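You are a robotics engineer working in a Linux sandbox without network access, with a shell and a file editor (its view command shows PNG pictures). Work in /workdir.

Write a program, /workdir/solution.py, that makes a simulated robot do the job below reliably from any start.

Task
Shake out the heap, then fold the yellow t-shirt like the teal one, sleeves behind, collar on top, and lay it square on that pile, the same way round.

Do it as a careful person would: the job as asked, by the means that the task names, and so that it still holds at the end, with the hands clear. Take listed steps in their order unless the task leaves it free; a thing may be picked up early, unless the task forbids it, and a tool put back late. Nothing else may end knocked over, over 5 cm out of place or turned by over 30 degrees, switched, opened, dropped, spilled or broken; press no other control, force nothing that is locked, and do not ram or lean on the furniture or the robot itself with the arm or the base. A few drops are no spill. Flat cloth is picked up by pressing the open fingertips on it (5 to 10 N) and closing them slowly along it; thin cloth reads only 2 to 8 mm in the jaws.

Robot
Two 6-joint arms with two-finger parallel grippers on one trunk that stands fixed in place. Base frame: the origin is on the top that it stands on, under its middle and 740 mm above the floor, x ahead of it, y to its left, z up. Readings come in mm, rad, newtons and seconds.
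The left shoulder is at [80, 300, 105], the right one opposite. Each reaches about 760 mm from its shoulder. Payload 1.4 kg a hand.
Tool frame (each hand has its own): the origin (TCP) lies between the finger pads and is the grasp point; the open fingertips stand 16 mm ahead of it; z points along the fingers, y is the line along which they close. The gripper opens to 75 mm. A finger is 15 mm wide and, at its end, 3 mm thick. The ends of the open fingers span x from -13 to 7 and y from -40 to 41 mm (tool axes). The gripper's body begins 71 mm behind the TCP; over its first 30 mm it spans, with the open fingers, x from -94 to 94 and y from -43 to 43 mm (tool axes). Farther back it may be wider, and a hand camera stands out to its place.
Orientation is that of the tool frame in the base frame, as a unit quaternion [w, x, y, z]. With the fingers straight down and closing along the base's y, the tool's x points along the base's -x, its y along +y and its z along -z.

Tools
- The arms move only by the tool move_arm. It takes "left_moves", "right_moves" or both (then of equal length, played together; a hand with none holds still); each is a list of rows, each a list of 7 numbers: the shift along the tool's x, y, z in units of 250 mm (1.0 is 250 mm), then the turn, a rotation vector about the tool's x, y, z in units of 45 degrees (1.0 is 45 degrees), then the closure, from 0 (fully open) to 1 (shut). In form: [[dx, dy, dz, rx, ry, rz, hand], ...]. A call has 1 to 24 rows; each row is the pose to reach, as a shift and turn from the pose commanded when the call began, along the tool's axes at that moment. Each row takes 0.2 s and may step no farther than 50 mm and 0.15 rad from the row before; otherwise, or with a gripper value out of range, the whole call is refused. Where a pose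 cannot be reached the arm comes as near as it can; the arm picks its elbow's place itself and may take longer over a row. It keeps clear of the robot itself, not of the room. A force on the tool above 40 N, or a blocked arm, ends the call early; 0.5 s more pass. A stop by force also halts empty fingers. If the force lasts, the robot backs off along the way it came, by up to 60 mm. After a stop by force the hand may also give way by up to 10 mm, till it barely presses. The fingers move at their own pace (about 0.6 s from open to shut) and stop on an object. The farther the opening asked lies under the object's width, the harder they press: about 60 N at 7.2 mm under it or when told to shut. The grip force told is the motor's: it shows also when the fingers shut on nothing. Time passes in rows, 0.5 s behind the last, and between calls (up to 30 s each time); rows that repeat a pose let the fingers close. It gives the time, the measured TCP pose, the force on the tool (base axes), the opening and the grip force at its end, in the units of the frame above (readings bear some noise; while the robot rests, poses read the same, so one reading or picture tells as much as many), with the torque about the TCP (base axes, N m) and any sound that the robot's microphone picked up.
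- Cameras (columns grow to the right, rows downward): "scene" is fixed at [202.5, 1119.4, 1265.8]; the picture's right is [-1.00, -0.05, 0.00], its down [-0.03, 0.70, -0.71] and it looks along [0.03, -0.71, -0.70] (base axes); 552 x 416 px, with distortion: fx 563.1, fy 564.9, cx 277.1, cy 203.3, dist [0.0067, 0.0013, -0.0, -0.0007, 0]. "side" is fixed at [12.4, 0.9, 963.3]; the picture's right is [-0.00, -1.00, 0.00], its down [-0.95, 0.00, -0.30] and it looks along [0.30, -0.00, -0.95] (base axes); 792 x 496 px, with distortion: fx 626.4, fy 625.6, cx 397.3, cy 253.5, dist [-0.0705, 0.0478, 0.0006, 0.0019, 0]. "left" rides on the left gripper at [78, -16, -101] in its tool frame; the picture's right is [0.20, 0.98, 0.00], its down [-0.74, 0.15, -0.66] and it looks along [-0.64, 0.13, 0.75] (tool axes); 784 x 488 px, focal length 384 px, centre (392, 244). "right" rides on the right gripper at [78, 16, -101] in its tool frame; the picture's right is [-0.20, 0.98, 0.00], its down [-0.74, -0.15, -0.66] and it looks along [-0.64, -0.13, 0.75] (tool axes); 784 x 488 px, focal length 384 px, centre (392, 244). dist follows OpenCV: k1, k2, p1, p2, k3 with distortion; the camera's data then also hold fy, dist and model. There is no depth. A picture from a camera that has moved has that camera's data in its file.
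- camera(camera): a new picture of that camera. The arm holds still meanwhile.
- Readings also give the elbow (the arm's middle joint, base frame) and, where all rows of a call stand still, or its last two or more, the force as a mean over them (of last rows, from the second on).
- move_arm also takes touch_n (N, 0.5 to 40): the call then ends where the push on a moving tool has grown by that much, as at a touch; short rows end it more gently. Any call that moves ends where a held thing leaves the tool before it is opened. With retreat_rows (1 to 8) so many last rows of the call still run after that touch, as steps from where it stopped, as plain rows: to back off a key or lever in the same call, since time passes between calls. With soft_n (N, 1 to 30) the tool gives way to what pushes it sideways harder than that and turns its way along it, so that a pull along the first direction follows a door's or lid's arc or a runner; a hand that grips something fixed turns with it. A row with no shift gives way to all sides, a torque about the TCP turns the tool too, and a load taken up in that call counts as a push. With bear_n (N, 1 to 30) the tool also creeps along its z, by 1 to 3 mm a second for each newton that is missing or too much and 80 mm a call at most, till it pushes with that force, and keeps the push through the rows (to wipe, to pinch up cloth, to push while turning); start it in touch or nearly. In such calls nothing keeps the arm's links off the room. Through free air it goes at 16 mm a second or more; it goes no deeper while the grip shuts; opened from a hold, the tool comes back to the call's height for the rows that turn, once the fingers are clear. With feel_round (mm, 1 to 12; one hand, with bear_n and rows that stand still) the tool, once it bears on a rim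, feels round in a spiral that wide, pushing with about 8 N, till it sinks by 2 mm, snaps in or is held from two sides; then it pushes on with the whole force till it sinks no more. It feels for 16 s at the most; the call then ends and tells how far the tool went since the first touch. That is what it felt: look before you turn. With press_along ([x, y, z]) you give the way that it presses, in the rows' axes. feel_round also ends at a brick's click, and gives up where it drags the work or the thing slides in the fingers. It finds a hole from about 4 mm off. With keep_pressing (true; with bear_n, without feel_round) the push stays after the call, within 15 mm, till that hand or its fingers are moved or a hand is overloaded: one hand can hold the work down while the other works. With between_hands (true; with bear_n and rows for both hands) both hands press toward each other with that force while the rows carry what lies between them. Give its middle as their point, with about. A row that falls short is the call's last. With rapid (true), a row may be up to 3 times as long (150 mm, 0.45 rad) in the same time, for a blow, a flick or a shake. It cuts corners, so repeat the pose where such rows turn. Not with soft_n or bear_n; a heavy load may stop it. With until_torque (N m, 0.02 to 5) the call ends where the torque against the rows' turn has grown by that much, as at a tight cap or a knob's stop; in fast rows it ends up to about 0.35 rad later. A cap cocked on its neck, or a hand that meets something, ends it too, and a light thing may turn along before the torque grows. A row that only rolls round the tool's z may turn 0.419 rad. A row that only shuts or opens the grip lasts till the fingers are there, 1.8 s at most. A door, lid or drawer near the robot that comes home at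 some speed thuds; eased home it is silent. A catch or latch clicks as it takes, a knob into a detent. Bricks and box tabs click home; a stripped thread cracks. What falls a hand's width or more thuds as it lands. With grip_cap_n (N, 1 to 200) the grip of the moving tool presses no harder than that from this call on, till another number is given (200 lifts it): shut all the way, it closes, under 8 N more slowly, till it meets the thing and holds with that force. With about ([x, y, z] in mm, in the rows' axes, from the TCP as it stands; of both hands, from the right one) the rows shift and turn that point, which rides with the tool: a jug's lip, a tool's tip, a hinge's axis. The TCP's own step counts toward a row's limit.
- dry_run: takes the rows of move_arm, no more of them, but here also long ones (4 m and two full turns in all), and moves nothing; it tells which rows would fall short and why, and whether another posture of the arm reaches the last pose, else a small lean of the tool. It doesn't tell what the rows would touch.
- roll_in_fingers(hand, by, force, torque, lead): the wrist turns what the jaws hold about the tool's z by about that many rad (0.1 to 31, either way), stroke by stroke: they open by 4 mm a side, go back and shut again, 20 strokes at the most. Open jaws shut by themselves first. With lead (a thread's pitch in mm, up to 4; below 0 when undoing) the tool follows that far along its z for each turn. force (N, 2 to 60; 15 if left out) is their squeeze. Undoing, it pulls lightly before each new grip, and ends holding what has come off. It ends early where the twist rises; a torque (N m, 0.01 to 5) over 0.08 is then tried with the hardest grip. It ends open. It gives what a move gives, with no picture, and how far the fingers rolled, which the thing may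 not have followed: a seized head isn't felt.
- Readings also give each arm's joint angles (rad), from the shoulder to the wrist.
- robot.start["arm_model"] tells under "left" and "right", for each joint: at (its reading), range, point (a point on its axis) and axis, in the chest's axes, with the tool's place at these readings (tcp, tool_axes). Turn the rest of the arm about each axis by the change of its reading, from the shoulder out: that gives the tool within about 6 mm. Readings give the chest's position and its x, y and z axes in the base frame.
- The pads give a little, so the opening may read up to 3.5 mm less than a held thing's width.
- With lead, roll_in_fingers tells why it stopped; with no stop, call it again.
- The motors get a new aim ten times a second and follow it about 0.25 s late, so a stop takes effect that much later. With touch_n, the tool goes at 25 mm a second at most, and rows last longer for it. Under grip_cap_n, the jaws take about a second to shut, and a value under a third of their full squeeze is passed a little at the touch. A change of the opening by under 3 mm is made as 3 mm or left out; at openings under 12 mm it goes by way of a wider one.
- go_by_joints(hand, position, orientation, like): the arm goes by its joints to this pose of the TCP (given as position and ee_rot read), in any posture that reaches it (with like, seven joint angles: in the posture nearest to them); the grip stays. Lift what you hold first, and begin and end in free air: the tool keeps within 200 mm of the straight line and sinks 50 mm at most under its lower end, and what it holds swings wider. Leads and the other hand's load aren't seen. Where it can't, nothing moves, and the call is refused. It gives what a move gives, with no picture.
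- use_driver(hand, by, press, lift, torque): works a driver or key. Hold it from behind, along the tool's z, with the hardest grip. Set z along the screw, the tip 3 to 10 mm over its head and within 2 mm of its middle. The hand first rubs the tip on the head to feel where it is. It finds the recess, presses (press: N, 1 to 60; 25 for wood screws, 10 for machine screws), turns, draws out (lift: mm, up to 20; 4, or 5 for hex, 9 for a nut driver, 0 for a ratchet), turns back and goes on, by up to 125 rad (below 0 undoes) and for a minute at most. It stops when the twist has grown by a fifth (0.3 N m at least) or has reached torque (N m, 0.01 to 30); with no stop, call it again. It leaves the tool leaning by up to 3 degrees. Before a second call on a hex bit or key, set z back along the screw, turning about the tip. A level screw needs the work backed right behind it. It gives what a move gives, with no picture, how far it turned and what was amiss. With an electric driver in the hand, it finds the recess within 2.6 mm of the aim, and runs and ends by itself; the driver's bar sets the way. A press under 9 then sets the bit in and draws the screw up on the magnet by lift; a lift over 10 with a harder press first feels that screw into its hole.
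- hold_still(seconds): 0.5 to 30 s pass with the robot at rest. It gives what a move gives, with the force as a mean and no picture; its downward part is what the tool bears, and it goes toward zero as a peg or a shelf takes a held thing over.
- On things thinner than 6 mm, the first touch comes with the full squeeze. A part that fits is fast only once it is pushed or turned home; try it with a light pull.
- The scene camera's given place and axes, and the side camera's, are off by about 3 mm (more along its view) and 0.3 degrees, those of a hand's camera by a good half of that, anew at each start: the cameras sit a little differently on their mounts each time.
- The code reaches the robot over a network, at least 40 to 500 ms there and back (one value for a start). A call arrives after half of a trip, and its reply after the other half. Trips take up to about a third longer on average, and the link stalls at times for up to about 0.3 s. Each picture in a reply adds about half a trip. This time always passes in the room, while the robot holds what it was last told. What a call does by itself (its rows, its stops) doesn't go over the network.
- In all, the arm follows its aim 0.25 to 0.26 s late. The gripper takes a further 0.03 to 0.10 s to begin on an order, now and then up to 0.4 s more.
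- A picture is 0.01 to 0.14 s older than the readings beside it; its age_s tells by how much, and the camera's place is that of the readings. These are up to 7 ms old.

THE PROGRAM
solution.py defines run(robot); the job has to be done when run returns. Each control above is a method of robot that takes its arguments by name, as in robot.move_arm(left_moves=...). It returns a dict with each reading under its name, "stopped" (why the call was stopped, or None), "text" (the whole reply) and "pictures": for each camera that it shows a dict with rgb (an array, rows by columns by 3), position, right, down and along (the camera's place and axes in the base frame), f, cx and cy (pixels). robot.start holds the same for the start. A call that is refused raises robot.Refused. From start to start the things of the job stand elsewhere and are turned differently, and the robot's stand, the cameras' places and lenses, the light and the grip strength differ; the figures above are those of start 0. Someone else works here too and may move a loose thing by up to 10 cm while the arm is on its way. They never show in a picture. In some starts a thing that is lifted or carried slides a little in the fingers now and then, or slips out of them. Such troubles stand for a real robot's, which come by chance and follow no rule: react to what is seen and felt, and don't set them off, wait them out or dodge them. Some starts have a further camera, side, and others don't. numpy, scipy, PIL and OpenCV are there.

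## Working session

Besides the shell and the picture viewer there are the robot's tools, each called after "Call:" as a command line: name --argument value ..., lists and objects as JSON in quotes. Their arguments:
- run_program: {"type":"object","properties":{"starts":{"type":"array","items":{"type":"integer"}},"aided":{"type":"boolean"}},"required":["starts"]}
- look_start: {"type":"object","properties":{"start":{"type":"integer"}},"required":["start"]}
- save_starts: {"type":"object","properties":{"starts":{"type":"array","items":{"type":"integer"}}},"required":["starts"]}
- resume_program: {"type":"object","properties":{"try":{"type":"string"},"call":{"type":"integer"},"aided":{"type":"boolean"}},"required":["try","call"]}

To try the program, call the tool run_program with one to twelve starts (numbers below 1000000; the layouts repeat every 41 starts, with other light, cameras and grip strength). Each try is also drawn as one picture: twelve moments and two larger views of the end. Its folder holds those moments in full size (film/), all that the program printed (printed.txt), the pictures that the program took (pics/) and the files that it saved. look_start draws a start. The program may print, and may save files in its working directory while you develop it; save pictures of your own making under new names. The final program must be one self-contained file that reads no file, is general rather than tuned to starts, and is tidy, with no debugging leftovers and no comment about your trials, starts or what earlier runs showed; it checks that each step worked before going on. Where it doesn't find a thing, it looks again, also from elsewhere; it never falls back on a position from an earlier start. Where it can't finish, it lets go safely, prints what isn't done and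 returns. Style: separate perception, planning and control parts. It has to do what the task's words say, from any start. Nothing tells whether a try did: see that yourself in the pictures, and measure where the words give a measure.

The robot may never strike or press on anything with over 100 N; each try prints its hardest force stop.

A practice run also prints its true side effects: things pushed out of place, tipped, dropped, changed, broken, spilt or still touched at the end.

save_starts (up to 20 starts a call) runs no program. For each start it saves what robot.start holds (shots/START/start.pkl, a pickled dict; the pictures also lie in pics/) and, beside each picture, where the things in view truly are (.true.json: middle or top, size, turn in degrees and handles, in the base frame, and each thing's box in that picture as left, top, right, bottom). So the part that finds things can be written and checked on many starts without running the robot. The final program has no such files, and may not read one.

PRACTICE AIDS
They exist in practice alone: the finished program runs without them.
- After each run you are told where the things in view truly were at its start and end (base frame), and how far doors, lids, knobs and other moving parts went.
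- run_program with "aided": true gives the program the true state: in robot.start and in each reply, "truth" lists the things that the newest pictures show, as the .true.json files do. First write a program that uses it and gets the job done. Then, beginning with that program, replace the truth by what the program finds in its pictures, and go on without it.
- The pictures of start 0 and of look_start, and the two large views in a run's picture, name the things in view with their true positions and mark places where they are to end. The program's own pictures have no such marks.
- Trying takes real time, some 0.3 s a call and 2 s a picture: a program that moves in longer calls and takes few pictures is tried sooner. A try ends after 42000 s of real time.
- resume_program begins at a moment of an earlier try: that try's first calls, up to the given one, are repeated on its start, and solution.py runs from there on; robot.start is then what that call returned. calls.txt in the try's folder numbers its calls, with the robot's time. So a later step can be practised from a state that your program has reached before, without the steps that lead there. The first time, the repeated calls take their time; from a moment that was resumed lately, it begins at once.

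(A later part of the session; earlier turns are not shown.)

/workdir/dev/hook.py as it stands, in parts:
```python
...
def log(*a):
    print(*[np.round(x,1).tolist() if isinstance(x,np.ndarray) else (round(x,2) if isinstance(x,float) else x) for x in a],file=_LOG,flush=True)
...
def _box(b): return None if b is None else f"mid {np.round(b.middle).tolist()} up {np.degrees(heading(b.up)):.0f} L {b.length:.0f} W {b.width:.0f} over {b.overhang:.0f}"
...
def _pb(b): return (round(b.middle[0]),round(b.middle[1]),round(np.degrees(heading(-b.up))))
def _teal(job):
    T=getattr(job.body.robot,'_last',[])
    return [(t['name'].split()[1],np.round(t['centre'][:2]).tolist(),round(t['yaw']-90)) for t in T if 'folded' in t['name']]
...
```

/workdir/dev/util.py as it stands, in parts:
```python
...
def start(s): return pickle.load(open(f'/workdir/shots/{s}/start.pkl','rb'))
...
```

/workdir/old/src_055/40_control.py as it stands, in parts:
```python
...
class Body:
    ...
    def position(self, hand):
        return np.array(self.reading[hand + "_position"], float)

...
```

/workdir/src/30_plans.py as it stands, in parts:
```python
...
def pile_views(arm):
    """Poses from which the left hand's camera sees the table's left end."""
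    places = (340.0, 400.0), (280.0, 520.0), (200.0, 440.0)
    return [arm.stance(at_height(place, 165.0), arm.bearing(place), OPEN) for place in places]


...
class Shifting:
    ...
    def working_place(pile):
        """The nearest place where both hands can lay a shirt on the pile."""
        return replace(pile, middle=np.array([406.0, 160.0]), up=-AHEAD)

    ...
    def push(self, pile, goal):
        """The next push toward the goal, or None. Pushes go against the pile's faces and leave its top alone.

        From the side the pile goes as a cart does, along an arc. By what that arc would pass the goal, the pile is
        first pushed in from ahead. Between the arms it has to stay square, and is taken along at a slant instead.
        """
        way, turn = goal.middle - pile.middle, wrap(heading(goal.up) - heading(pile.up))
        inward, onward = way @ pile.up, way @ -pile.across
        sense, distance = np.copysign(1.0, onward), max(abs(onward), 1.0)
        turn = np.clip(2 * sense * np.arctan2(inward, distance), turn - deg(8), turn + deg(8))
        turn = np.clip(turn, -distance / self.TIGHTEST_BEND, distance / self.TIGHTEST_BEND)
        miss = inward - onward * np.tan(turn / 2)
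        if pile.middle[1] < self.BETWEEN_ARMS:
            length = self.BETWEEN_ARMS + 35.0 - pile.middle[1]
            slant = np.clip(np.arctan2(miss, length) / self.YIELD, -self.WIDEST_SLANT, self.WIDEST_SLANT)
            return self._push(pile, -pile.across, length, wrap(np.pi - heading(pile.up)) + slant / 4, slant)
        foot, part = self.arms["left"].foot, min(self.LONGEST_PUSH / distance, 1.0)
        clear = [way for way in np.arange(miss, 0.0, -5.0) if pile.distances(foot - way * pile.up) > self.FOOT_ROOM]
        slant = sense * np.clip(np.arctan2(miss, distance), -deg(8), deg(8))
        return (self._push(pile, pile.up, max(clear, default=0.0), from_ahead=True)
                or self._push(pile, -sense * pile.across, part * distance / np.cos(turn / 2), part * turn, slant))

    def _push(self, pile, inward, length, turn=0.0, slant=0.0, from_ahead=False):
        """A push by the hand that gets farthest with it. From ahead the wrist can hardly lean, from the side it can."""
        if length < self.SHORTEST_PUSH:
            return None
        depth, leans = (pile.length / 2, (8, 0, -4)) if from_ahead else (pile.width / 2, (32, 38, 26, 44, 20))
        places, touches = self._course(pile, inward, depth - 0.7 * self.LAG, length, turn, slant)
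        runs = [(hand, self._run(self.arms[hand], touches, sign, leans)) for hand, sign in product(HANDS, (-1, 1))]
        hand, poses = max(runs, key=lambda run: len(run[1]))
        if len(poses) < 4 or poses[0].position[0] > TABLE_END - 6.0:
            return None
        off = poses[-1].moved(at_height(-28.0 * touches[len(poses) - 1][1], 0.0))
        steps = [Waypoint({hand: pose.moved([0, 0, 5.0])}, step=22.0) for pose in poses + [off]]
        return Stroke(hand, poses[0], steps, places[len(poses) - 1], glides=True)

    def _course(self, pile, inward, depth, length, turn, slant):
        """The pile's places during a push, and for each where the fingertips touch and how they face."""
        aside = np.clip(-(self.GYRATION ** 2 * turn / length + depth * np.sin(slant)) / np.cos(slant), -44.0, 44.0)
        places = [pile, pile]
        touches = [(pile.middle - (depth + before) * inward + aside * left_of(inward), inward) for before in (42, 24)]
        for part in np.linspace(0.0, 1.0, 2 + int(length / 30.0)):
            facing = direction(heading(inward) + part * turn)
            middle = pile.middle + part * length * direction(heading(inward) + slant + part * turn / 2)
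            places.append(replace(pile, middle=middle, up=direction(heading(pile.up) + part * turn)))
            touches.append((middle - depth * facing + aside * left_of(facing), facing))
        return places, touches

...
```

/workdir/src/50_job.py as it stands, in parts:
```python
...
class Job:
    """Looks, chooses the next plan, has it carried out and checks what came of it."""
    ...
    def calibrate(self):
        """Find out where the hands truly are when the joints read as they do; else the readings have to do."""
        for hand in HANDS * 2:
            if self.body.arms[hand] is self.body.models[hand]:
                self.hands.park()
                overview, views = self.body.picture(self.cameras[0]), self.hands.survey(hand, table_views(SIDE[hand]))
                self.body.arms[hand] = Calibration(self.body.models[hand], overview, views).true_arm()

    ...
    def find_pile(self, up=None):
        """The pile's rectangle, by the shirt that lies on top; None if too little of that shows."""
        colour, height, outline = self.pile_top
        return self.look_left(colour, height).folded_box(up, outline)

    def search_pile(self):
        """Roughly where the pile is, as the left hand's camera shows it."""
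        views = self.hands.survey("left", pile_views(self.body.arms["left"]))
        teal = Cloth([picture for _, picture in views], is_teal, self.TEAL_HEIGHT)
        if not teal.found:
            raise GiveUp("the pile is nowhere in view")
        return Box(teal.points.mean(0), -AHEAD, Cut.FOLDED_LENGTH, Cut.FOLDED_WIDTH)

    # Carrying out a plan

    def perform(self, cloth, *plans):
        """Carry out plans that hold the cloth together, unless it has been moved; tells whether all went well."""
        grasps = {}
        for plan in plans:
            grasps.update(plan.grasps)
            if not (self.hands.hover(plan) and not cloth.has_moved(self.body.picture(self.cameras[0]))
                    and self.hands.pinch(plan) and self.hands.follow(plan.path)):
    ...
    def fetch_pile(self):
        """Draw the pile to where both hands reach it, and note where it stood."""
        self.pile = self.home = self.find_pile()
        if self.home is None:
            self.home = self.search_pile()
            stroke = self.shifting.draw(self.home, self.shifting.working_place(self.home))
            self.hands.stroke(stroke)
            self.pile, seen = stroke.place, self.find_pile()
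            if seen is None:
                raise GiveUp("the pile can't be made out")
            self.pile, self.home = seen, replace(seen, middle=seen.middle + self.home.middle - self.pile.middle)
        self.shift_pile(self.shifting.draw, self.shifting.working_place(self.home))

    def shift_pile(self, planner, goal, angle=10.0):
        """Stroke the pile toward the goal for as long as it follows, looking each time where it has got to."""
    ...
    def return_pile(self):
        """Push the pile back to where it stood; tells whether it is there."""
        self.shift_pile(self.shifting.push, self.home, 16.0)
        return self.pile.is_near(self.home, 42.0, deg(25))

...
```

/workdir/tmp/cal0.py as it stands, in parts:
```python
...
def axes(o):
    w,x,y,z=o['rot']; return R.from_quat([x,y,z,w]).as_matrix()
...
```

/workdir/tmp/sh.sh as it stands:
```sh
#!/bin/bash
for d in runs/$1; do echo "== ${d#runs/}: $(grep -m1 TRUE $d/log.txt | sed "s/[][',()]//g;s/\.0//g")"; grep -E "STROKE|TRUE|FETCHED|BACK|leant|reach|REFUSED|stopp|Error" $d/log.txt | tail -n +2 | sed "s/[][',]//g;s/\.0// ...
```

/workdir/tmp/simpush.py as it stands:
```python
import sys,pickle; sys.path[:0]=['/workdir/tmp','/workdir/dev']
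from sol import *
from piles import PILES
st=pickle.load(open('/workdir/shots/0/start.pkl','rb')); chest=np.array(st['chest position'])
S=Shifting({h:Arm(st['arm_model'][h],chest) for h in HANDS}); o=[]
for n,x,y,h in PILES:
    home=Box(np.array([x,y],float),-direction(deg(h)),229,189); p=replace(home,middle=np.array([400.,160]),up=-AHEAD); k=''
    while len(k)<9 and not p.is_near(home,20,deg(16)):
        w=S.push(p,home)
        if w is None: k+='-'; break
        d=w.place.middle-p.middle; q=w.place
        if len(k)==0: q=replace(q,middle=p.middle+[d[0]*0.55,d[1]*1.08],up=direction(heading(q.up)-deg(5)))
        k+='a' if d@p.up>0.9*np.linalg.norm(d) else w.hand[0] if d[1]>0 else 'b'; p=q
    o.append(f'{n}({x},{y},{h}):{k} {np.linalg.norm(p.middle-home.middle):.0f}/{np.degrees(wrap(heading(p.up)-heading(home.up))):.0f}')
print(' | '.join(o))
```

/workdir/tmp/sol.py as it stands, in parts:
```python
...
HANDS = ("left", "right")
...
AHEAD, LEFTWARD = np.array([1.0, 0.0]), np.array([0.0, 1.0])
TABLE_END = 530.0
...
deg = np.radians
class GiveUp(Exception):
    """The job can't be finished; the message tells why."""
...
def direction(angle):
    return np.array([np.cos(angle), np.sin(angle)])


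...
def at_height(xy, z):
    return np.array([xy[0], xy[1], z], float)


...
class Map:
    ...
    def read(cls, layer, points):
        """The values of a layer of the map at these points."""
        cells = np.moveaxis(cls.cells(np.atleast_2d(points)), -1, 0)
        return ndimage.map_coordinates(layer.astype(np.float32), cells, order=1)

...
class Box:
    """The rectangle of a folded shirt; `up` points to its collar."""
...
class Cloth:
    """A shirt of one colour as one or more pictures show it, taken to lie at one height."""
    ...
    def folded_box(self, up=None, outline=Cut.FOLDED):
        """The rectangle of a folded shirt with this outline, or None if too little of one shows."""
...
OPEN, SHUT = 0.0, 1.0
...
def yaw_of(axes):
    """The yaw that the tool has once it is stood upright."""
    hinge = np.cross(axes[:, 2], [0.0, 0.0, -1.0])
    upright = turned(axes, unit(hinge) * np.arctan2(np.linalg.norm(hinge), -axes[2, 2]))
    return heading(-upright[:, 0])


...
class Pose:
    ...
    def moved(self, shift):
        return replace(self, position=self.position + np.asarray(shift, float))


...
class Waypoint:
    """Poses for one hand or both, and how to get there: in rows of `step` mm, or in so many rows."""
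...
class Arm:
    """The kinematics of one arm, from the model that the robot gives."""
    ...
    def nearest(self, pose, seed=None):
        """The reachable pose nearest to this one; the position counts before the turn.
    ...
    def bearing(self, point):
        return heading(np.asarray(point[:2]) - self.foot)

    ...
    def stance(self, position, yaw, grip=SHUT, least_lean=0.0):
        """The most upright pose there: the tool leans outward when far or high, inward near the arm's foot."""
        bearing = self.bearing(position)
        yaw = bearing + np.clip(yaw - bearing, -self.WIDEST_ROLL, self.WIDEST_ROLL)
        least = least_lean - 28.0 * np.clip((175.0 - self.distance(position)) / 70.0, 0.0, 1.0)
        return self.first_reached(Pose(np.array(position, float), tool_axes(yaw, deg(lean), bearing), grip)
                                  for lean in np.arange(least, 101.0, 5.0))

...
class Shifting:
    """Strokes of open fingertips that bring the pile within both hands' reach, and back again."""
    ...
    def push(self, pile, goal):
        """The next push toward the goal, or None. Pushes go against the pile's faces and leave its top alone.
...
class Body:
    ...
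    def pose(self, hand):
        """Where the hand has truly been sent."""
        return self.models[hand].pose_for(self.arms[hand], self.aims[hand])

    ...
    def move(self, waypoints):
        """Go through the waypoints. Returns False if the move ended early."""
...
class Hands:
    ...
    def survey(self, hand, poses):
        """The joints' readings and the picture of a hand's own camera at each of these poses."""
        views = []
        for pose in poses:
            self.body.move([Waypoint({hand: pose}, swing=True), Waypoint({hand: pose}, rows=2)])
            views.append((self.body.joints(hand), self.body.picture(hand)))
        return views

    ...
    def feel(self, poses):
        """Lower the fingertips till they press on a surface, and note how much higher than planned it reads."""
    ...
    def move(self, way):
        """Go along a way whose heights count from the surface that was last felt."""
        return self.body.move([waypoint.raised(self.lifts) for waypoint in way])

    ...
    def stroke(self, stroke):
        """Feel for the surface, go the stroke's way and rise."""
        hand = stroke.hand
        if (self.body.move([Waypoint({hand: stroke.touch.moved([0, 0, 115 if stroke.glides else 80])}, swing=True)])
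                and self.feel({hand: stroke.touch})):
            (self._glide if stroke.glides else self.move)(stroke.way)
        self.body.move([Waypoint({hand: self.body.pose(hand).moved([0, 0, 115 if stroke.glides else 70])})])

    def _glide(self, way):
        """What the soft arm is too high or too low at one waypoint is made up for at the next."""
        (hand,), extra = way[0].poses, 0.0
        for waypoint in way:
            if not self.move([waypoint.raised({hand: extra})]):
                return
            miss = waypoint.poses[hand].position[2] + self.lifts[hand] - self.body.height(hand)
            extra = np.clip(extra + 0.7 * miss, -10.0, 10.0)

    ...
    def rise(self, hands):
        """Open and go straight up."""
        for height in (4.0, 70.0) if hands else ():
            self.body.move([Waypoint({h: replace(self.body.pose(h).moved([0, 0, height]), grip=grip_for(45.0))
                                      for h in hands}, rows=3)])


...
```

Call:
run_program --starts '[168,172,173,175,178,180,181,186,187,188,189,197]' --aided true

```text
start 168: the program ran to its end; ended at 189 s after 97 calls; force stops 0; side effects: none; picture: runs/060_start168/film.png
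truly, at the start (base frame, mm): yellow t-shirt middle [327.0, -239.0, 32.0], its own corners (two of the hem, then the upper outer ends) [[406.0, -235.0, 1.0], [334.0, -244.0, 1.0], [278.0, -141.0, 1.0], [382.0, -316.0, 1.0]], the middle of its top edge [243.0, -217.0, 5.0], 21% lying open; folded teal t-shirt middle [299.0, 368.0, 31.0], turned 82.0 degrees; folded red t-shirt middle [301.0, 370.0, 10.0], turned 79.0 degrees
truly, at the end (base frame, mm): yellow t-shirt middle [327.0, -239.0, 32.0], its own corners (two of the hem, then the upper outer ends) [[406.0, -235.0, 1.0], [334.0, -244.0, 1.0], [278.0, -141.0, 1.0], [382.0, -316.0, 1.0]], the middle of its top edge [243.0, -217.0, 5.0], 21% lying open; folded teal t-shirt middle [305.0, 368.0, 31.0], turned 86.0 degrees; folded red t-shirt middle [303.0, 368.0, 10.0], turned 82.0 degrees
The yellow t-shirt lies folded on the pile.

start 172: the program ran to its end; ended at 229 s after 114 calls; force stops 0; side effects: none; picture: runs/060_start172/film.png
truly, at the start (base frame, mm): yellow t-shirt middle [333.0, -221.0, 32.0], its own corners (two of the hem, then the upper outer ends) [[254.0, -225.0, 1.0], [326.0, -216.0, 1.0], [382.0, -319.0, 1.0], [278.0, -144.0, 1.0]], the middle of its top edge [417.0, -243.0, 5.0], 20% lying open; folded teal t-shirt middle [300.0, 417.0, 31.0], turned 68.0 degrees; folded red t-shirt middle [301.0, 409.0, 10.0], turned 66.0 degrees
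truly, at the end (base frame, mm): yellow t-shirt middle [333.0, -221.0, 32.0], its own corners (two of the hem, then the upper outer ends) [[254.0, -225.0, 1.0], [326.0, -216.0, 1.0], [382.0, -319.0, 1.0], [278.0, -144.0, 1.0]], the middle of its top edge [417.0, -243.0, 5.0], 20% lying open; folded teal t-shirt middle [312.0, 414.0, 31.0], turned 76.0 degrees; folded red t-shirt middle [306.0, 415.0, 10.0], turned 74.0 degrees
The yellow t-shirt lies folded on the pile.

start 173: the program ran to its end; ended at 243 s after 122 calls; force stops 0; side effects: none; picture: runs/060_start173/film.png
truly, at the start (base frame, mm): yellow t-shirt middle [333.0, -221.0, 32.0], its own corners (two of the hem, then the upper outer ends) [[254.0, -225.0, 1.0], [326.0, -216.0, 1.0], [382.0, -319.0, 1.0], [278.0, -144.0, 1.0]], the middle of its top edge [417.0, -243.0, 5.0], 20% lying open; folded teal t-shirt middle [284.0, 352.0, 31.0], turned 119.0 degrees; folded red t-shirt middle [288.0, 353.0, 10.0], turned 117.0 degrees
truly, at the end (base frame, mm): yellow t-shirt middle [333.0, -221.0, 32.0], its own corners (two of the hem, then the upper outer ends) [[254.0, -225.0, 1.0], [326.0, -216.0, 1.0], [382.0, -319.0, 1.0], [278.0, -144.0, 1.0]], the middle of its top edge [417.0, -243.0, 5.0], 20% lying open; folded teal t-shirt middle [281.0, 354.0, 31.0], turned 119.0 degrees; folded red t-shirt middle [282.0, 356.0, 10.0], turned 117.0 degrees
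The yellow t-shirt lies folded on the pile.

start 175: the program ran to its end; ended at 221 s after 122 calls; force stops 0; side effects: none; picture: runs/060_start175/film.png
truly, at the start (base frame, mm): yellow t-shirt middle [327.0, -239.0, 32.0], its own corners (two of the hem, then the upper outer ends) [[406.0, -235.0, 1.0], [334.0, -244.0, 1.0], [278.0, -141.0, 1.0], [382.0, -316.0, 1.0]], the middle of its top edge [243.0, -217.0, 5.0], 21% lying open; folded teal t-shirt middle [283.0, 356.0, 31.0], turned 108.0 degrees; folded red t-shirt middle [285.0, 350.0, 10.0], turned 106.0 degrees
truly, at the end (base frame, mm): yellow t-shirt middle [327.0, -239.0, 32.0], its own corners (two of the hem, then the upper outer ends) [[406.0, -235.0, 1.0], [334.0, -244.0, 1.0], [278.0, -141.0, 1.0], [382.0, -316.0, 1.0]], the middle of its top edge [243.0, -217.0, 5.0], 21% lying open; folded teal t-shirt middle [284.0, 354.0, 31.0], turned 112.0 degrees; folded red t-shirt middle [282.0, 353.0, 10.0], turned 109.0 degrees
The yellow t-shirt lies folded on the pile.

start 178: the program ran to its end; ended at 248 s after 135 calls; force stops 0; side effects: none; picture: runs/060_start178/film.png
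truly, at the start (base frame, mm): yellow t-shirt middle [333.0, -121.0, 32.0], its own corners (two of the hem, then the upper outer ends) [[254.0, -125.0, 1.0], [326.0, -116.0, 1.0], [382.0, -219.0, 1.0], [278.0, -44.0, 1.0]], the middle of its top edge [417.0, -143.0, 5.0], 20% lying open; folded red t-shirt middle [191.0, 536.0, 10.0], turned 73.0 degrees; folded teal t-shirt middle [189.0, 538.0, 31.0], turned 76.0 degrees
truly, at the end (base frame, mm): yellow t-shirt middle [333.0, -121.0, 32.0], its own corners (two of the hem, then the upper outer ends) [[254.0, -125.0, 1.0], [326.0, -116.0, 1.0], [382.0, -219.0, 1.0], [278.0, -44.0, 1.0]], the middle of its top edge [417.0, -143.0, 5.0], 20% lying open; folded teal t-shirt middle [192.0, 544.0, 31.0], turned 84.0 degrees; folded red t-shirt middle [189.0, 548.0, 10.0], turned 82.0 degrees; iron cord middle [-226.0, 650.0, 176.0]; linen press cord middle [-246.0, 508.0, 134.0]
The yellow t-shirt lies folded on the pile.

start 180: the program ran to its end; ended at 177 s after 95 calls; force stops 0; side effects: none; picture: runs/060_start180/film.png
truly, at the start (base frame, mm): yellow t-shirt middle [327.0, -239.0, 32.0], its own corners (two of the hem, then the upper outer ends) [[406.0, -235.0, 1.0], [334.0, -244.0, 1.0], [278.0, -141.0, 1.0], [382.0, -316.0, 1.0]], the middle of its top edge [243.0, -217.0, 5.0], 21% lying open; folded teal t-shirt middle [340.0, 322.0, 31.0], turned 70.0 degrees; folded red t-shirt middle [341.0, 315.0, 10.0], turned 67.0 degrees
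truly, at the end (base frame, mm): yellow t-shirt middle [327.0, -239.0, 32.0], its own corners (two of the hem, then the upper outer ends) [[406.0, -235.0, 1.0], [334.0, -244.0, 1.0], [278.0, -141.0, 1.0], [382.0, -316.0, 1.0]], the middle of its top edge [243.0, -217.0, 5.0], 21% lying open; folded teal t-shirt middle [341.0, 327.0, 31.0], turned 80.0 degrees; folded red t-shirt middle [341.0, 325.0, 10.0], turned 75.0 degrees
The yellow t-shirt lies folded on the pile.

start 181: the program ran to its end; ended at 195 s after 105 calls; force stops 0; side effects: child pile was pushed out of place; picture: runs/060_start181/film.png
truly, at the start (base frame, mm): yellow t-shirt middle [333.0, -121.0, 32.0], its own corners (two of the hem, then the upper outer ends) [[254.0, -125.0, 1.0], [326.0, -116.0, 1.0], [382.0, -219.0, 1.0], [278.0, -44.0, 1.0]], the middle of its top edge [417.0, -143.0, 5.0], 20% lying open; folded red t-shirt middle [214.0, 533.0, 10.0], turned 67.0 degrees; folded teal t-shirt middle [213.0, 540.0, 31.0], turned 70.0 degrees
truly, at the end (base frame, mm): yellow t-shirt middle [333.0, -121.0, 32.0], its own corners (two of the hem, then the upper outer ends) [[254.0, -125.0, 1.0], [326.0, -116.0, 1.0], [382.0, -219.0, 1.0], [278.0, -44.0, 1.0]], the middle of its top edge [417.0, -143.0, 5.0], 20% lying open; folded teal t-shirt middle [388.0, 532.0, 31.0], turned 76.0 degrees; folded red t-shirt middle [386.0, 533.0, 10.0], turned 74.0 degrees
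The yellow t-shirt lies folded on the pile.

start 186: the program ran to its end; ended at 274 s after 121 calls; force stops 1, the hardest at 40 N; side effects: none; picture: runs/060_start186/film.png
truly, at the start (base frame, mm): yellow t-shirt middle [327.0, -239.0, 32.0], its own corners (two of the hem, then the upper outer ends) [[406.0, -235.0, 1.0], [334.0, -244.0, 1.0], [278.0, -141.0, 1.0], [382.0, -316.0, 1.0]], the middle of its top edge [243.0, -217.0, 5.0], 21% lying open; folded teal t-shirt middle [337.0, 322.0, 31.0], turned 117.0 degrees; folded red t-shirt middle [340.0, 322.0, 10.0], turned 114.0 degrees
truly, at the end (base frame, mm): yellow t-shirt middle [327.0, -239.0, 32.0], its own corners (two of the hem, then the upper outer ends) [[406.0, -235.0, 1.0], [334.0, -244.0, 1.0], [278.0, -141.0, 1.0], [382.0, -316.0, 1.0]], the middle of its top edge [243.0, -217.0, 5.0], 21% lying open; folded teal t-shirt middle [341.0, 309.0, 31.0], turned 131.0 degrees; folded red t-shirt middle [347.0, 305.0, 10.0], turned 123.0 degrees
The yellow t-shirt lies folded on the pile.

start 187: the program ran to its end; ended at 329 s after 151 calls; force stops 0; side effects: child pile was pushed out of place; picture: runs/060_start187/film.png
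truly, at the start (base frame, mm): yellow t-shirt middle [327.0, -139.0, 32.0], its own corners (two of the hem, then the upper outer ends) [[406.0, -135.0, 1.0], [334.0, -144.0, 1.0], [278.0, -41.0, 1.0], [382.0, -216.0, 1.0]], the middle of its top edge [243.0, -117.0, 5.0], 21% lying open; folded red t-shirt middle [246.0, 563.0, 10.0], turned 68.0 degrees; folded teal t-shirt middle [244.0, 570.0, 31.0], turned 70.0 degrees
truly, at the end (base frame, mm): yellow t-shirt middle [327.0, -139.0, 31.0], its own corners (two of the hem, then the upper outer ends) [[406.0, -135.0, 1.0], [334.0, -144.0, 1.0], [278.0, -41.0, 1.0], [382.0, -216.0, 1.0]], the middle of its top edge [243.0, -117.0, 5.0], 21% lying open; folded teal t-shirt middle [406.0, 554.0, 31.0], turned 81.0 degrees; folded red t-shirt middle [404.0, 548.0, 10.0], turned 75.0 degrees
The yellow t-shirt lies folded on the pile.

start 188: the program ran to its end; ended at 166 s after 85 calls; force stops 0; side effects: child pile was pushed out of place; picture: runs/060_start188/film.png
truly, at the start (base frame, mm): yellow t-shirt middle [333.0, -221.0, 32.0], its own corners (two of the hem, then the upper outer ends) [[254.0, -225.0, 1.0], [326.0, -216.0, 1.0], [382.0, -319.0, 1.0], [278.0, -144.0, 1.0]], the middle of its top edge [417.0, -243.0, 5.0], 20% lying open; folded teal t-shirt middle [284.0, 406.0, 31.0], turned 65.0 degrees; folded red t-shirt middle [286.0, 397.0, 10.0], turned 62.0 degrees
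truly, at the end (base frame, mm): yellow t-shirt middle [333.0, -221.0, 32.0], its own corners (two of the hem, then the upper outer ends) [[254.0, -225.0, 1.0], [326.0, -216.0, 1.0], [382.0, -319.0, 1.0], [278.0, -144.0, 1.0]], the middle of its top edge [417.0, -243.0, 5.0], 20% lying open; folded teal t-shirt middle [381.0, 395.0, 31.0], turned 74.0 degrees; folded red t-shirt middle [379.0, 395.0, 10.0], turned 72.0 degrees
The yellow t-shirt lies folded on the pile.

start 189: the program ran to its end; ended at 263 s after 134 calls; force stops 1, the hardest at 40 N; side effects: none; picture: runs/060_start189/film.png
truly, at the start (base frame, mm): yellow t-shirt middle [333.0, -221.0, 32.0], its own corners (two of the hem, then the upper outer ends) [[254.0, -225.0, 1.0], [326.0, -216.0, 1.0], [382.0, -319.0, 1.0], [278.0, -144.0, 1.0]], the middle of its top edge [417.0, -243.0, 5.0], 20% lying open; folded teal t-shirt middle [260.0, 313.0, 31.0], turned 97.0 degrees; folded red t-shirt middle [260.0, 306.0, 10.0], turned 94.0 degrees
truly, at the end (base frame, mm): yellow t-shirt middle [333.0, -221.0, 32.0], its own corners (two of the hem, then the upper outer ends) [[254.0, -225.0, 1.0], [326.0, -216.0, 1.0], [382.0, -319.0, 1.0], [278.0, -144.0, 1.0]], the middle of its top edge [417.0, -243.0, 5.0], 20% lying open; folded teal t-shirt middle [264.0, 313.0, 31.0], turned 105.0 degrees; folded red t-shirt middle [262.0, 305.0, 10.0], turned 102.0 degrees
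The yellow t-shirt lies folded on the pile.

start 197: the program ran to its end; ended at 315 s after 148 calls; force stops 0; side effects: none; picture: runs/060_start197/film.png
truly, at the start (base frame, mm): yellow t-shirt middle [327.0, -139.0, 32.0], its own corners (two of the hem, then the upper outer ends) [[406.0, -135.0, 1.0], [334.0, -144.0, 1.0], [278.0, -41.0, 1.0], [382.0, -216.0, 1.0]], the middle of its top edge [243.0, -117.0, 5.0], 21% lying open; folded red t-shirt middle [205.0, 560.0, 10.0], turned 91.0 degrees; folded teal t-shirt middle [205.0, 565.0, 31.0], turned 93.0 degrees
truly, at the end (base frame, mm): yellow t-shirt middle [327.0, -139.0, 32.0], its own corners (two of the hem, then the upper outer ends) [[406.0, -135.0, 1.0], [334.0, -144.0, 1.0], [278.0, -41.0, 1.0], [382.0, -216.0, 1.0]], the middle of its top edge [243.0, -117.0, 5.0], 21% lying open; folded teal t-shirt middle [212.0, 564.0, 31.0], turned 99.0 degrees; folded red t-shirt middle [204.0, 556.0, 10.0], turned 99.0 degrees
The yellow t-shirt lies folded on the pile.
```

```bash
cd /workdir && bash tmp/sh.sh "060_start1*" | sed 's/(red [^)]*)//g; s/BACK \(True\|False\).*/BACK \1/; s/push from//' | cut -c1-170 | grep -v "^  draw"; for s in 186 189; do grep -B6 "stopped in" runs/060_start$s/log.txt | cut -c1-150; done
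```

```text
== 060_start168: TRUE teal 299 368 -8 red 301 370 -11

  FETCHED (387 161 3) (296 367 -7) 
   (387 161 3) to (r 326 257 7)   (teal 359 256 2)  
   (356 255 3) to (l 301 251 3)   (teal 302 252 5)  
   (299 251 6) to (l 296 367 -4)   (teal 305 368 -4)  
  BACK True
== 060_start172: TRUE teal 300 417 -22 red 301 409 -24

  FETCHED (395 157 1) (304 418 -21) 
   (395 157 1) to (r 332 257 7)   (teal 358 255 2)  
   (361 257 3) to (l 291 253 3)   (teal 289 253 5)  
   (293 255 6) to (l 300 397 -12)   (teal 308 392 -14)  
   (312 393 -14) to (l 314 415 -13)   (teal 312 414 -14)  
  BACK True
== 060_start173: TRUE teal 284 352 29 red 288 353 27

  FETCHED (404 165 1) (284 350 31) 
   (404 165 1) to (r 345 258 7)   (teal 385 267 5)  
   (386 266 6) to (l 336 351 39)   (teal 349 361 36)  
   (349 360 38) to (l 304 325 38)   (teal 300 325 39)  
   (301 323 40) to (l 285 350 24)   (teal 281 354 29)  
  BACK True
== 060_start175: TRUE teal 283 356 18 red 285 350 16

  FETCHED (402 163 5) (279 355 19) 
   (402 163 5) to (r 339 256 7)   (teal 389 261 6)  
   (385 261 8) to (l 338 359 27)   (teal 352 360 24)  
   (348 359 26) to (l 291 332 26)   (teal 293 333 27)  
   (290 332 28) to (l 279 355 22)   (teal 284 354 22)  
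  BACK True
== 060_start178: TRUE teal 189 538 -14 red 191 536 -17

  FETCHED (395 160 2) (191 538 -14) 
   (395 160 2) to (r 333 257 7)   (teal 377 262 4)  
   (376 263 5) to (l 349 401 0)   (teal 369 397 -2)  
   (368 397 -1) to (l 258 399 -1)   (teal 256 397 0)  
   (257 398 1) to (l 242 537 -5)   (teal 256 535 -8)  
   (257 536 -8) to (l 192 545 -8)   (teal 192 544 -6)  
  BACK True
== 060_start180: TRUE teal 340 322 -20 red 341 315 -23

  FETCHED (394 157 1) (338 326 -19) 
   (394 157 1) to (r 331 257 7)   (teal 365 256 2)  
   (362 260 3) to (l 333 259 3)   (teal 337 255 5)  
   (335 259 6) to (l 338 326 -11)   (teal 341 327 -10)  
  BACK True
== 060_start181: TRUE teal 213 540 -20 red 214 533 -23

  FETCHED (398 154 3) (214 542 -20) 
   (398 154 3) to (r 332 255 7)   (teal 381 260 5)  
   (380 263 6) to (l 357 403 -3)   (teal 371 399 -4)  
   (371 402 -3) to (l 370 533 -12)   (teal 388 532 -14)  
   (388 534 -13) to None  
  BACK False
== 060_start186: TRUE teal 337 322 27 red 340 322 24

  FETCHED (392 171 8) (341 323 28) 
   (392 171 8) to (r 385 275 0)   (teal 382 275 -2)  
   (386 277 -1) to (l 371 321 22)   (teal 379 313 18)  
   (383 315 19) to (l 371 333 31)  #84 t=199.6 real 1 move_arm n=1 | l 466 194 21 gap 75.1/0 F -4 3 0 stopped in row 1 (left hand): the force on the tool passed its limit
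   (383 315 19) to (l 371 333 31)   (teal 367 340 35)  
   (371 341 37) to (l 343 320 37)   (teal 341 309 41)  
  BACK True
== 060_start187: TRUE teal 244 570 -20 red 246 563 -22

  FETCHED (409 152 -11) (226 580 -22) 
   (409 152 -11) to (r 356 263 7)   (teal 392 261 2)  
   (391 262 3) to (l 373 402 -4)   (teal 392 407 -2)  
   (391 408 -1) to (l 387 548 -12)   (teal 406 554 -9)  
   (387 548 -12) to None  
  BACK False
== 060_start188: TRUE teal 284 406 -25 red 286 397 -28

  FETCHED (390 155 3) (286 403 -24) 
   (390 155 3) to (r 325 256 7)   (teal 371 261 5)  
   (372 259 6) to (l 362 401 -14)   (teal 381 395 -16)  
   (382 392 -15) to None  
  BACK False
== 060_start189: TRUE teal 260 313 7 red 260 306 4

  FETCHED (396 163 6) (255 314 8) 
   (396 163 6) to (r 333 255 7)   (teal 389 259 5)  
   (382 260 6) to (l 361 324 16)   (teal 374 324 14)  
   (368 325 15) to (l 265 297 15)  #95 t=198.2 real 1 move_arm n=2 | l 504 361 17 gap 75/0 F 0 1 2 stopped in row 2 (left hand): the force on the tool passed its limit at
   (368 325 15) to (l 265 297 15)   (teal 269 294 16)  
   (264 295 17) to (l 255 314 16)   (teal 264 313 15)  
  BACK True
== 060_start197: TRUE teal 205 565 3 red 205 560 1

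  FETCHED (392 164 -2) (207 563 4) 
   (392 164 -2) to (r 335 260 7)   (teal 376 265 3)  
   (376 264 4) to (l 342 400 8)   (teal 360 402 5)  
   (360 401 6) to (l 250 389 6)   (teal 254 391 6)  
   (256 390 7) to (l 219 525 11)   (teal 232 527 8)  
   (234 526 9) to (l 214 523 9)   (teal 220 525 9)  
   (222 523 10) to (l 208 562 12)   (teal 212 564 9)  
  BACK True
STROKE push from (383, 315, 19) to ('l', 371, 333, 31) goal (341, 323, 28)
#80 t=192.6 real 2 move_arm n=15 | l [456, 285, 156] gap 75.1/0 F [2, -1, 1] 
#81 t=194.1 real 1 move_arm n=3 | l [468, 186, 136] gap 75.1/0 F [-6, 3, -2] 
#82 t=196.7 real 1 move_arm n=8 | l [470, 185, 19] gap 74.9/0 F [-1, -1, 7] 
feel True {'l': 0.1}
#83 t=198.1 real 1 move_arm n=2 | l [469, 186, 29] gap 75.1/0 F [-4, 2, -1] 
#84 t=199.6 real 1 move_arm n=1 | l [466, 194, 21] gap 75.1/0 F [-4, 3, 0] stopped in row 1 (left hand): the force on the tool passed its limit at 40 
STROKE push from (368, 325, 15) to ('l', 265, 297, 15) goal (255, 314, 8)
#91 t=192.7 real 2 move_arm n=10 | l [512, 364, 136] gap 75.0/0 F [-6, -1, -2] 
#92 t=195.0 real 1 move_arm n=8 | l [522, 367, 16] gap 75.0/0 F [0, 0, 8] 
feel True {'l': -1.0}
#93 t=196.2 real 1 move_arm n=2 | l [521, 366, 25] gap 75.0/0 F [-4, -2, -1] 
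#94 t=197.1 real 1 move_arm n=1 | l [508, 362, 22] gap 75.0/0 F [-2, 0, 0] 
#95 t=198.2 real 1 move_arm n=2 | l [504, 361, 17] gap 75.0/0 F [0, 1, 2] stopped in row 2 (left hand): the force on the tool passed its limit at 40 N
```

```bash
cd /workdir && for s in 175 189 168 181; do awk '/STROKE push/{n++} n==1' runs/060_start$s/log.txt | grep -E "STROKE|TRUE|feel|move_arm n=[1-8] \| . \[[0-9]+, -?[0-9]+, [0-9]{1,2}\]" | sed 's/#.*| //; s/gap.*//' | tr '\n' ' ' | sed 's/STROKE/\nSTROKE/g'; grep CAL runs/060_start$s/log.txt | tail -1 | cut -c1-80; done; python3 - <<'E'
import sys,pickle; sys.path[:0]=['/workdir/tmp','/workdir/dev']
from sol import *
st=pickle.load(open('/workdir/shots/0/start.pkl','rb')); chest=np.array(st['chest position'])
S=Shifting({h:Arm(st['arm_model'][h],chest) for h in HANDS})
p=Box(np.array([402.,163]),-direction(deg(5)),229,189); g=Box(np.array([279.,355]),-direction(deg(19)),229,189)
w=S.push(p,g)
for x in w.way:
    q=x.poses['right']; print(np.round(q.position),round(np.degrees(yaw_of(q.axes))),round(np.degrees(np.arccos(-q.axes[2,2]))),np.round(np.degrees(S.arms['right'].nearest(q)[0])))
E
```

```text
STROKE push from (402, 163, 5) to ('r', 339, 256, 7) goal (279, 355, 19) r [471, 18, 16]  feel True {'r': -4.7} r [468, 16, 18]  r [467, 35, 28]  r [466, 58, 21]  r [451, 77, 20]  r [438, 102, 21]  r [426, 127, 17]  r [409, 149, 22]  r [411, 134, 17]  TRUE [('teal', [389.0, 261.0], 6), ('red', [387.0, 256.0], 4)] CAL 0.84 [0.44, 0.5, 0.37, -4.0, 2.25, 4.27, -4.0, -1.45, -4.72] at [0.008, 0.43

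STROKE push from (396, 163, 6) to ('r', 333, 255, 7) goal (255, 314, 8) r [464, 7, 13]  feel True {'r': 2.9} r [461, 9, 24]  r [459, 26, 16]  r [459, 49, 19]  r [444, 68, 18]  r [432, 93, 19]  r [419, 114, 13]  r [404, 138, 16]  r [403, 122, 12]  TRUE [('teal', [389.0, 259.0], 5), ('red', [386.0, 255.0], 2)] CAL 0.91 [-0.0, -0.25, -1.17, -3.7, -1.42, -3.58, -3.79, 0.77, -0.75] at [0.009,

STROKE push from (387, 161, 3) to ('r', 326, 257, 7) goal (296, 367, -7) r [442, 18, 17]  feel True {'r': -3.2} r [439, 15, 18]  r [442, 35, 29]  r [440, 57, 23]  r [434, 78, 27]  r [423, 101, 30]  r [412, 127, 32]  r [402, 152, 34]  r [403, 147, 33]  TRUE [('teal', [359.0, 256.0], 2), ('red', [358.0, 250.0], -1)] CAL 0.91 [0.26, 0.16, 0.15, -1.28, 1.3, -1.39, -4.41, -2.25, -2.66] at [0.008, 0

STROKE push from (398, 154, 3) to ('r', 332, 255, 7) goal (214, 542, -20) r [451, 13, 19]  feel True {'r': -4.0} r [450, 12, 22]  r [452, 30, 30]  r [451, 53, 25]  r [439, 71, 22]  r [427, 94, 23]  r [414, 115, 24]  r [403, 137, 25]  r [390, 157, 24]  r [391, 142, 22]  TRUE [('teal', [381.0, 260.0], 5), ('red', [378.0, 254.0], 3)] CAL 0.9 [-0.14, 0.27, -0.09, 0.98, 0.29, 0.86, -2.01, 1.58, -2.53] at [0.008, 0.
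[458.  24.  23.] 95 32 [ 34.  47.  62.  53.  62. -57.]
[457.  42.  23.] 95 32 [ 36.  50.  58.  54.  63. -55.]
[455.  66.  23.] 95 32 [ 38.  53.  51.  56.  64. -52.]
[440.  90.  23.] 96 32 [ 41.  55.  50.  56.  65. -50.]
[425. 113.  23.] 96 32 [ 44.  56.  46.  56.  65. -47.]
[411. 137.  23.] 97 32 [ 47.  59.  42.  57.  66. -44.]
[395. 161.  23.] 97 32 [ 50.  62.  36.  59.  67. -42.]
[399. 133.  23.] 97 32 [ 48.  54.  50.  53.  66. -44.]
```

```bash
cd /workdir && python3 - <<'E'
def sub(f,a,b):
    s=open(f).read(); assert s.count(a)==1,(f,a,s.count(a)); open(f,'w').write(s.replace(a,b))
P='src/30_plans.py'
sub(P,'np.array([406.0, 160.0]), up=-AHEAD','np.array([402.0, 160.0]), up=-AHEAD')
sub(P,'(8, 0, -4))','(8, 0, -4, -7, -10, -13))')
sub(P,'        if len(poses) < 4 or poses[0].position[0] > TABLE_END - 6.0:\n','        if len(poses) < 4:\n')
sub(P,'pose.moved([0, 0, 5.0])}, step=22.0)','pose.moved([0, 0, 9.0])}, step=22.0)')
sub(P,'for before in (42, 24)]','for before in (36, 22)]')
sub(P,'length = self.BETWEEN_ARMS + 35.0 - pile.middle[1]','length = self.BETWEEN_ARMS + 45.0 - pile.middle[1]')
C='src/40_control.py'
sub(C,'''        hand = stroke.hand
        if (self.body.move([Waypoint({hand: stroke.touch.moved([0, 0, 115 if stroke.glides else 80])}, swing=True)])
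                and self.feel({hand: stroke.touch})):
            (self._glide if stroke.glides else self.move)(stroke.way)
        self.body.move([Waypoint({hand: self.body.pose(hand).moved([0, 0, 115 if stroke.glides else 70])})])
''','''        hand, touch, up = stroke.hand, stroke.touch, [0, 0, 115 if stroke.glides else 80]
        self.lifts[hand] = 0.0
        if (self.body.move([Waypoint({hand: touch.moved(up)}, swing=True)])
                and (touch.position[0] > TABLE_END - 15.0 or self.feel({hand: touch}))):
            (self._glide if stroke.glides else self.move)(stroke.way)
        self.body.move([Waypoint({hand: self.body.pose(hand).moved(up)})])
''')
sub(C,'"""Feel for the surface, go the stroke\'s way and rise."""','"""Feel for the surface, unless the stroke begins beyond the table\'s end, go its way and rise."""')
sub(C,'extra + 0.7 * miss, -10.0, 10.0)','extra + 0.5 * miss, -10.0, 10.0)')
J='src/50_job.py'
s=open(J).read()
a=s.index('    def search_pile'); b=s.index('    # Carrying out a plan')
s=s[:a]+'''    def search_pile(self):
        """The pile's rectangle as the left hand's camera shows it."""
        views = self.hands.survey("left", pile_views(self.body.arms["left"]))
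        pile = Cloth([picture for _, picture in views], is_teal, self.TEAL_HEIGHT).folded_box()
        if pile is None:
            raise GiveUp("the pile is nowhere in view")
        return pile

'''+s[b:]
a=s.index('        self.pile = self.home = self.find_pile()'); b=s.index('        self.shift_pile(self.shifting.draw, self.shifting.working_place')
s=s[:a]+'        self.pile = self.home = self.find_pile() or self.search_pile()\n'+s[b:]
open(J,'w').write(s)
E
cat > dev/e24.py <<'E'
def _do(job):
    job.calibrate(); log('SIDE',_box(job.find_pile()))
    try: log('SEARCH',_pb(job.search_pile()))
    except GiveUp: log('SEARCH none')
    job.fetch_pile(); log('FETCHED',_pb(job.pile),_pb(job.home))
    job.return_pile(); a=job.body.arms['left']; q=np.minimum(job.pile.middle,(400,520)); job.hands.survey('left',[a.stance(at_height(q,165.0),a.bearing(q),OPEN)]); log('TRUE',_teal(job))
Job.do=_do
Job.wind_up=lambda s: None
E
cat src/*.py > tmp/sol.py; sed -i 's/d\[0\]\*0.55/d[0]*0.1/; s/\[400.,160\]/[410.,160]/' tmp/simpush.py; python3 tmp/simpush.py | sed 's/([^)]*)//g'; dev/mk.sh dev/e24.py;  EXEC="Job.find_pile=lambda s,*a: s.pile and None or (None if s.pile else Box(np.array([260.,340]),-AHEAD,229,189))" timeout 550 python3 dev/fake.py 19 | grep -vE "^#|^fit|^feel|^box|LOOK|profile" | cut -c1-160 | tail -7
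```

```text
0:rall 0/8 | 1:ral 0/8 | 2:rall 0/8 | 3:rall 0/8 | 4:ral 0/8 | 5:rall 0/8 | 6:rall 0/8 | 7:ral 14/6 | 8:ral 6/9 | 9:ral 0/8 | 10:ral 19/4 | 11:ral 0/8 | 12:ral 0/8 | 13:ral 0/6 | 14:ralla 2/8 | 15:rall 0/8 | 16:ral 0/8 | 17:ralla 4/8 | 18:rall 13/8 | 19:rall 0/8 | 20:rall 2/8 | 21:ral 12/9 | 22:ral 0/-13 | 23:rall 20/9 | 24:ral 0/8 | 25:ral 0/8 | 26:ral 0/8 | 27:ral 0/8 | 28:rall 0/8 | 29:rall 0/8 | 30:ral 0/8 | 31:rall 0/8 | 32:ral 0/8 | 33:rall 19/7 | 34:rall 8/8 | 35:rall 15/8 | 36:ral 5/7 | 37:rall 0/8 | 38:ral 0/8 | 39:rall 0/8 | 40:rall 0/8
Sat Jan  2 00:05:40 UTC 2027
FETCHED (402, 160, 0) (260, 340, 0)
STROKE push from (402, 160, 0) to ('r', 337, 267, 7) goal (260, 340, 0)
STROKE push from (337, 267, 7) to ('l', 271, 258, 7) goal (260, 340, 0)
STROKE push from (271, 258, 7) to ('l', 260, 340, 8) goal (260, 340, 0)
BACK True mid [260.0, 340.0] up -172 L 229 W 189 over 0 mid [260.0, 340.0] up -180 L 229 W 189 over 0
TRUE [('red', [218.0, 528.0], 19), ('teal', [216.0, 532.0], 22)]
```

```bash
cd /workdir && wc -l src/*.py solution.py && ls runs | tail -5 && cat dev/e24.py
```

```text
    53 src/00_head.py
    94 src/10_vision.py
   305 src/15_shirt.py
    77 src/17_calibration.py
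   229 src/20_arms.py
   414 src/30_plans.py
   280 src/40_control.py
   249 src/50_job.py
  1795 solution.py
  3496 total
060_start186
060_start187
060_start188
060_start189
060_start197
def _do(job):
    job.calibrate(); log('SIDE',_box(job.find_pile()))
    try: log('SEARCH',_pb(job.search_pile()))
    except GiveUp: log('SEARCH none')
    job.fetch_pile(); log('FETCHED',_pb(job.pile),_pb(job.home))
    job.return_pile(); a=job.body.arms['left']; q=np.minimum(job.pile.middle,(400,520)); job.hands.survey('left',[a.stance(at_height(q,165.0),a.bearing(q),OPEN)]); log('TRUE',_teal(job))
Job.do=_do
Job.wind_up=lambda s: None
```

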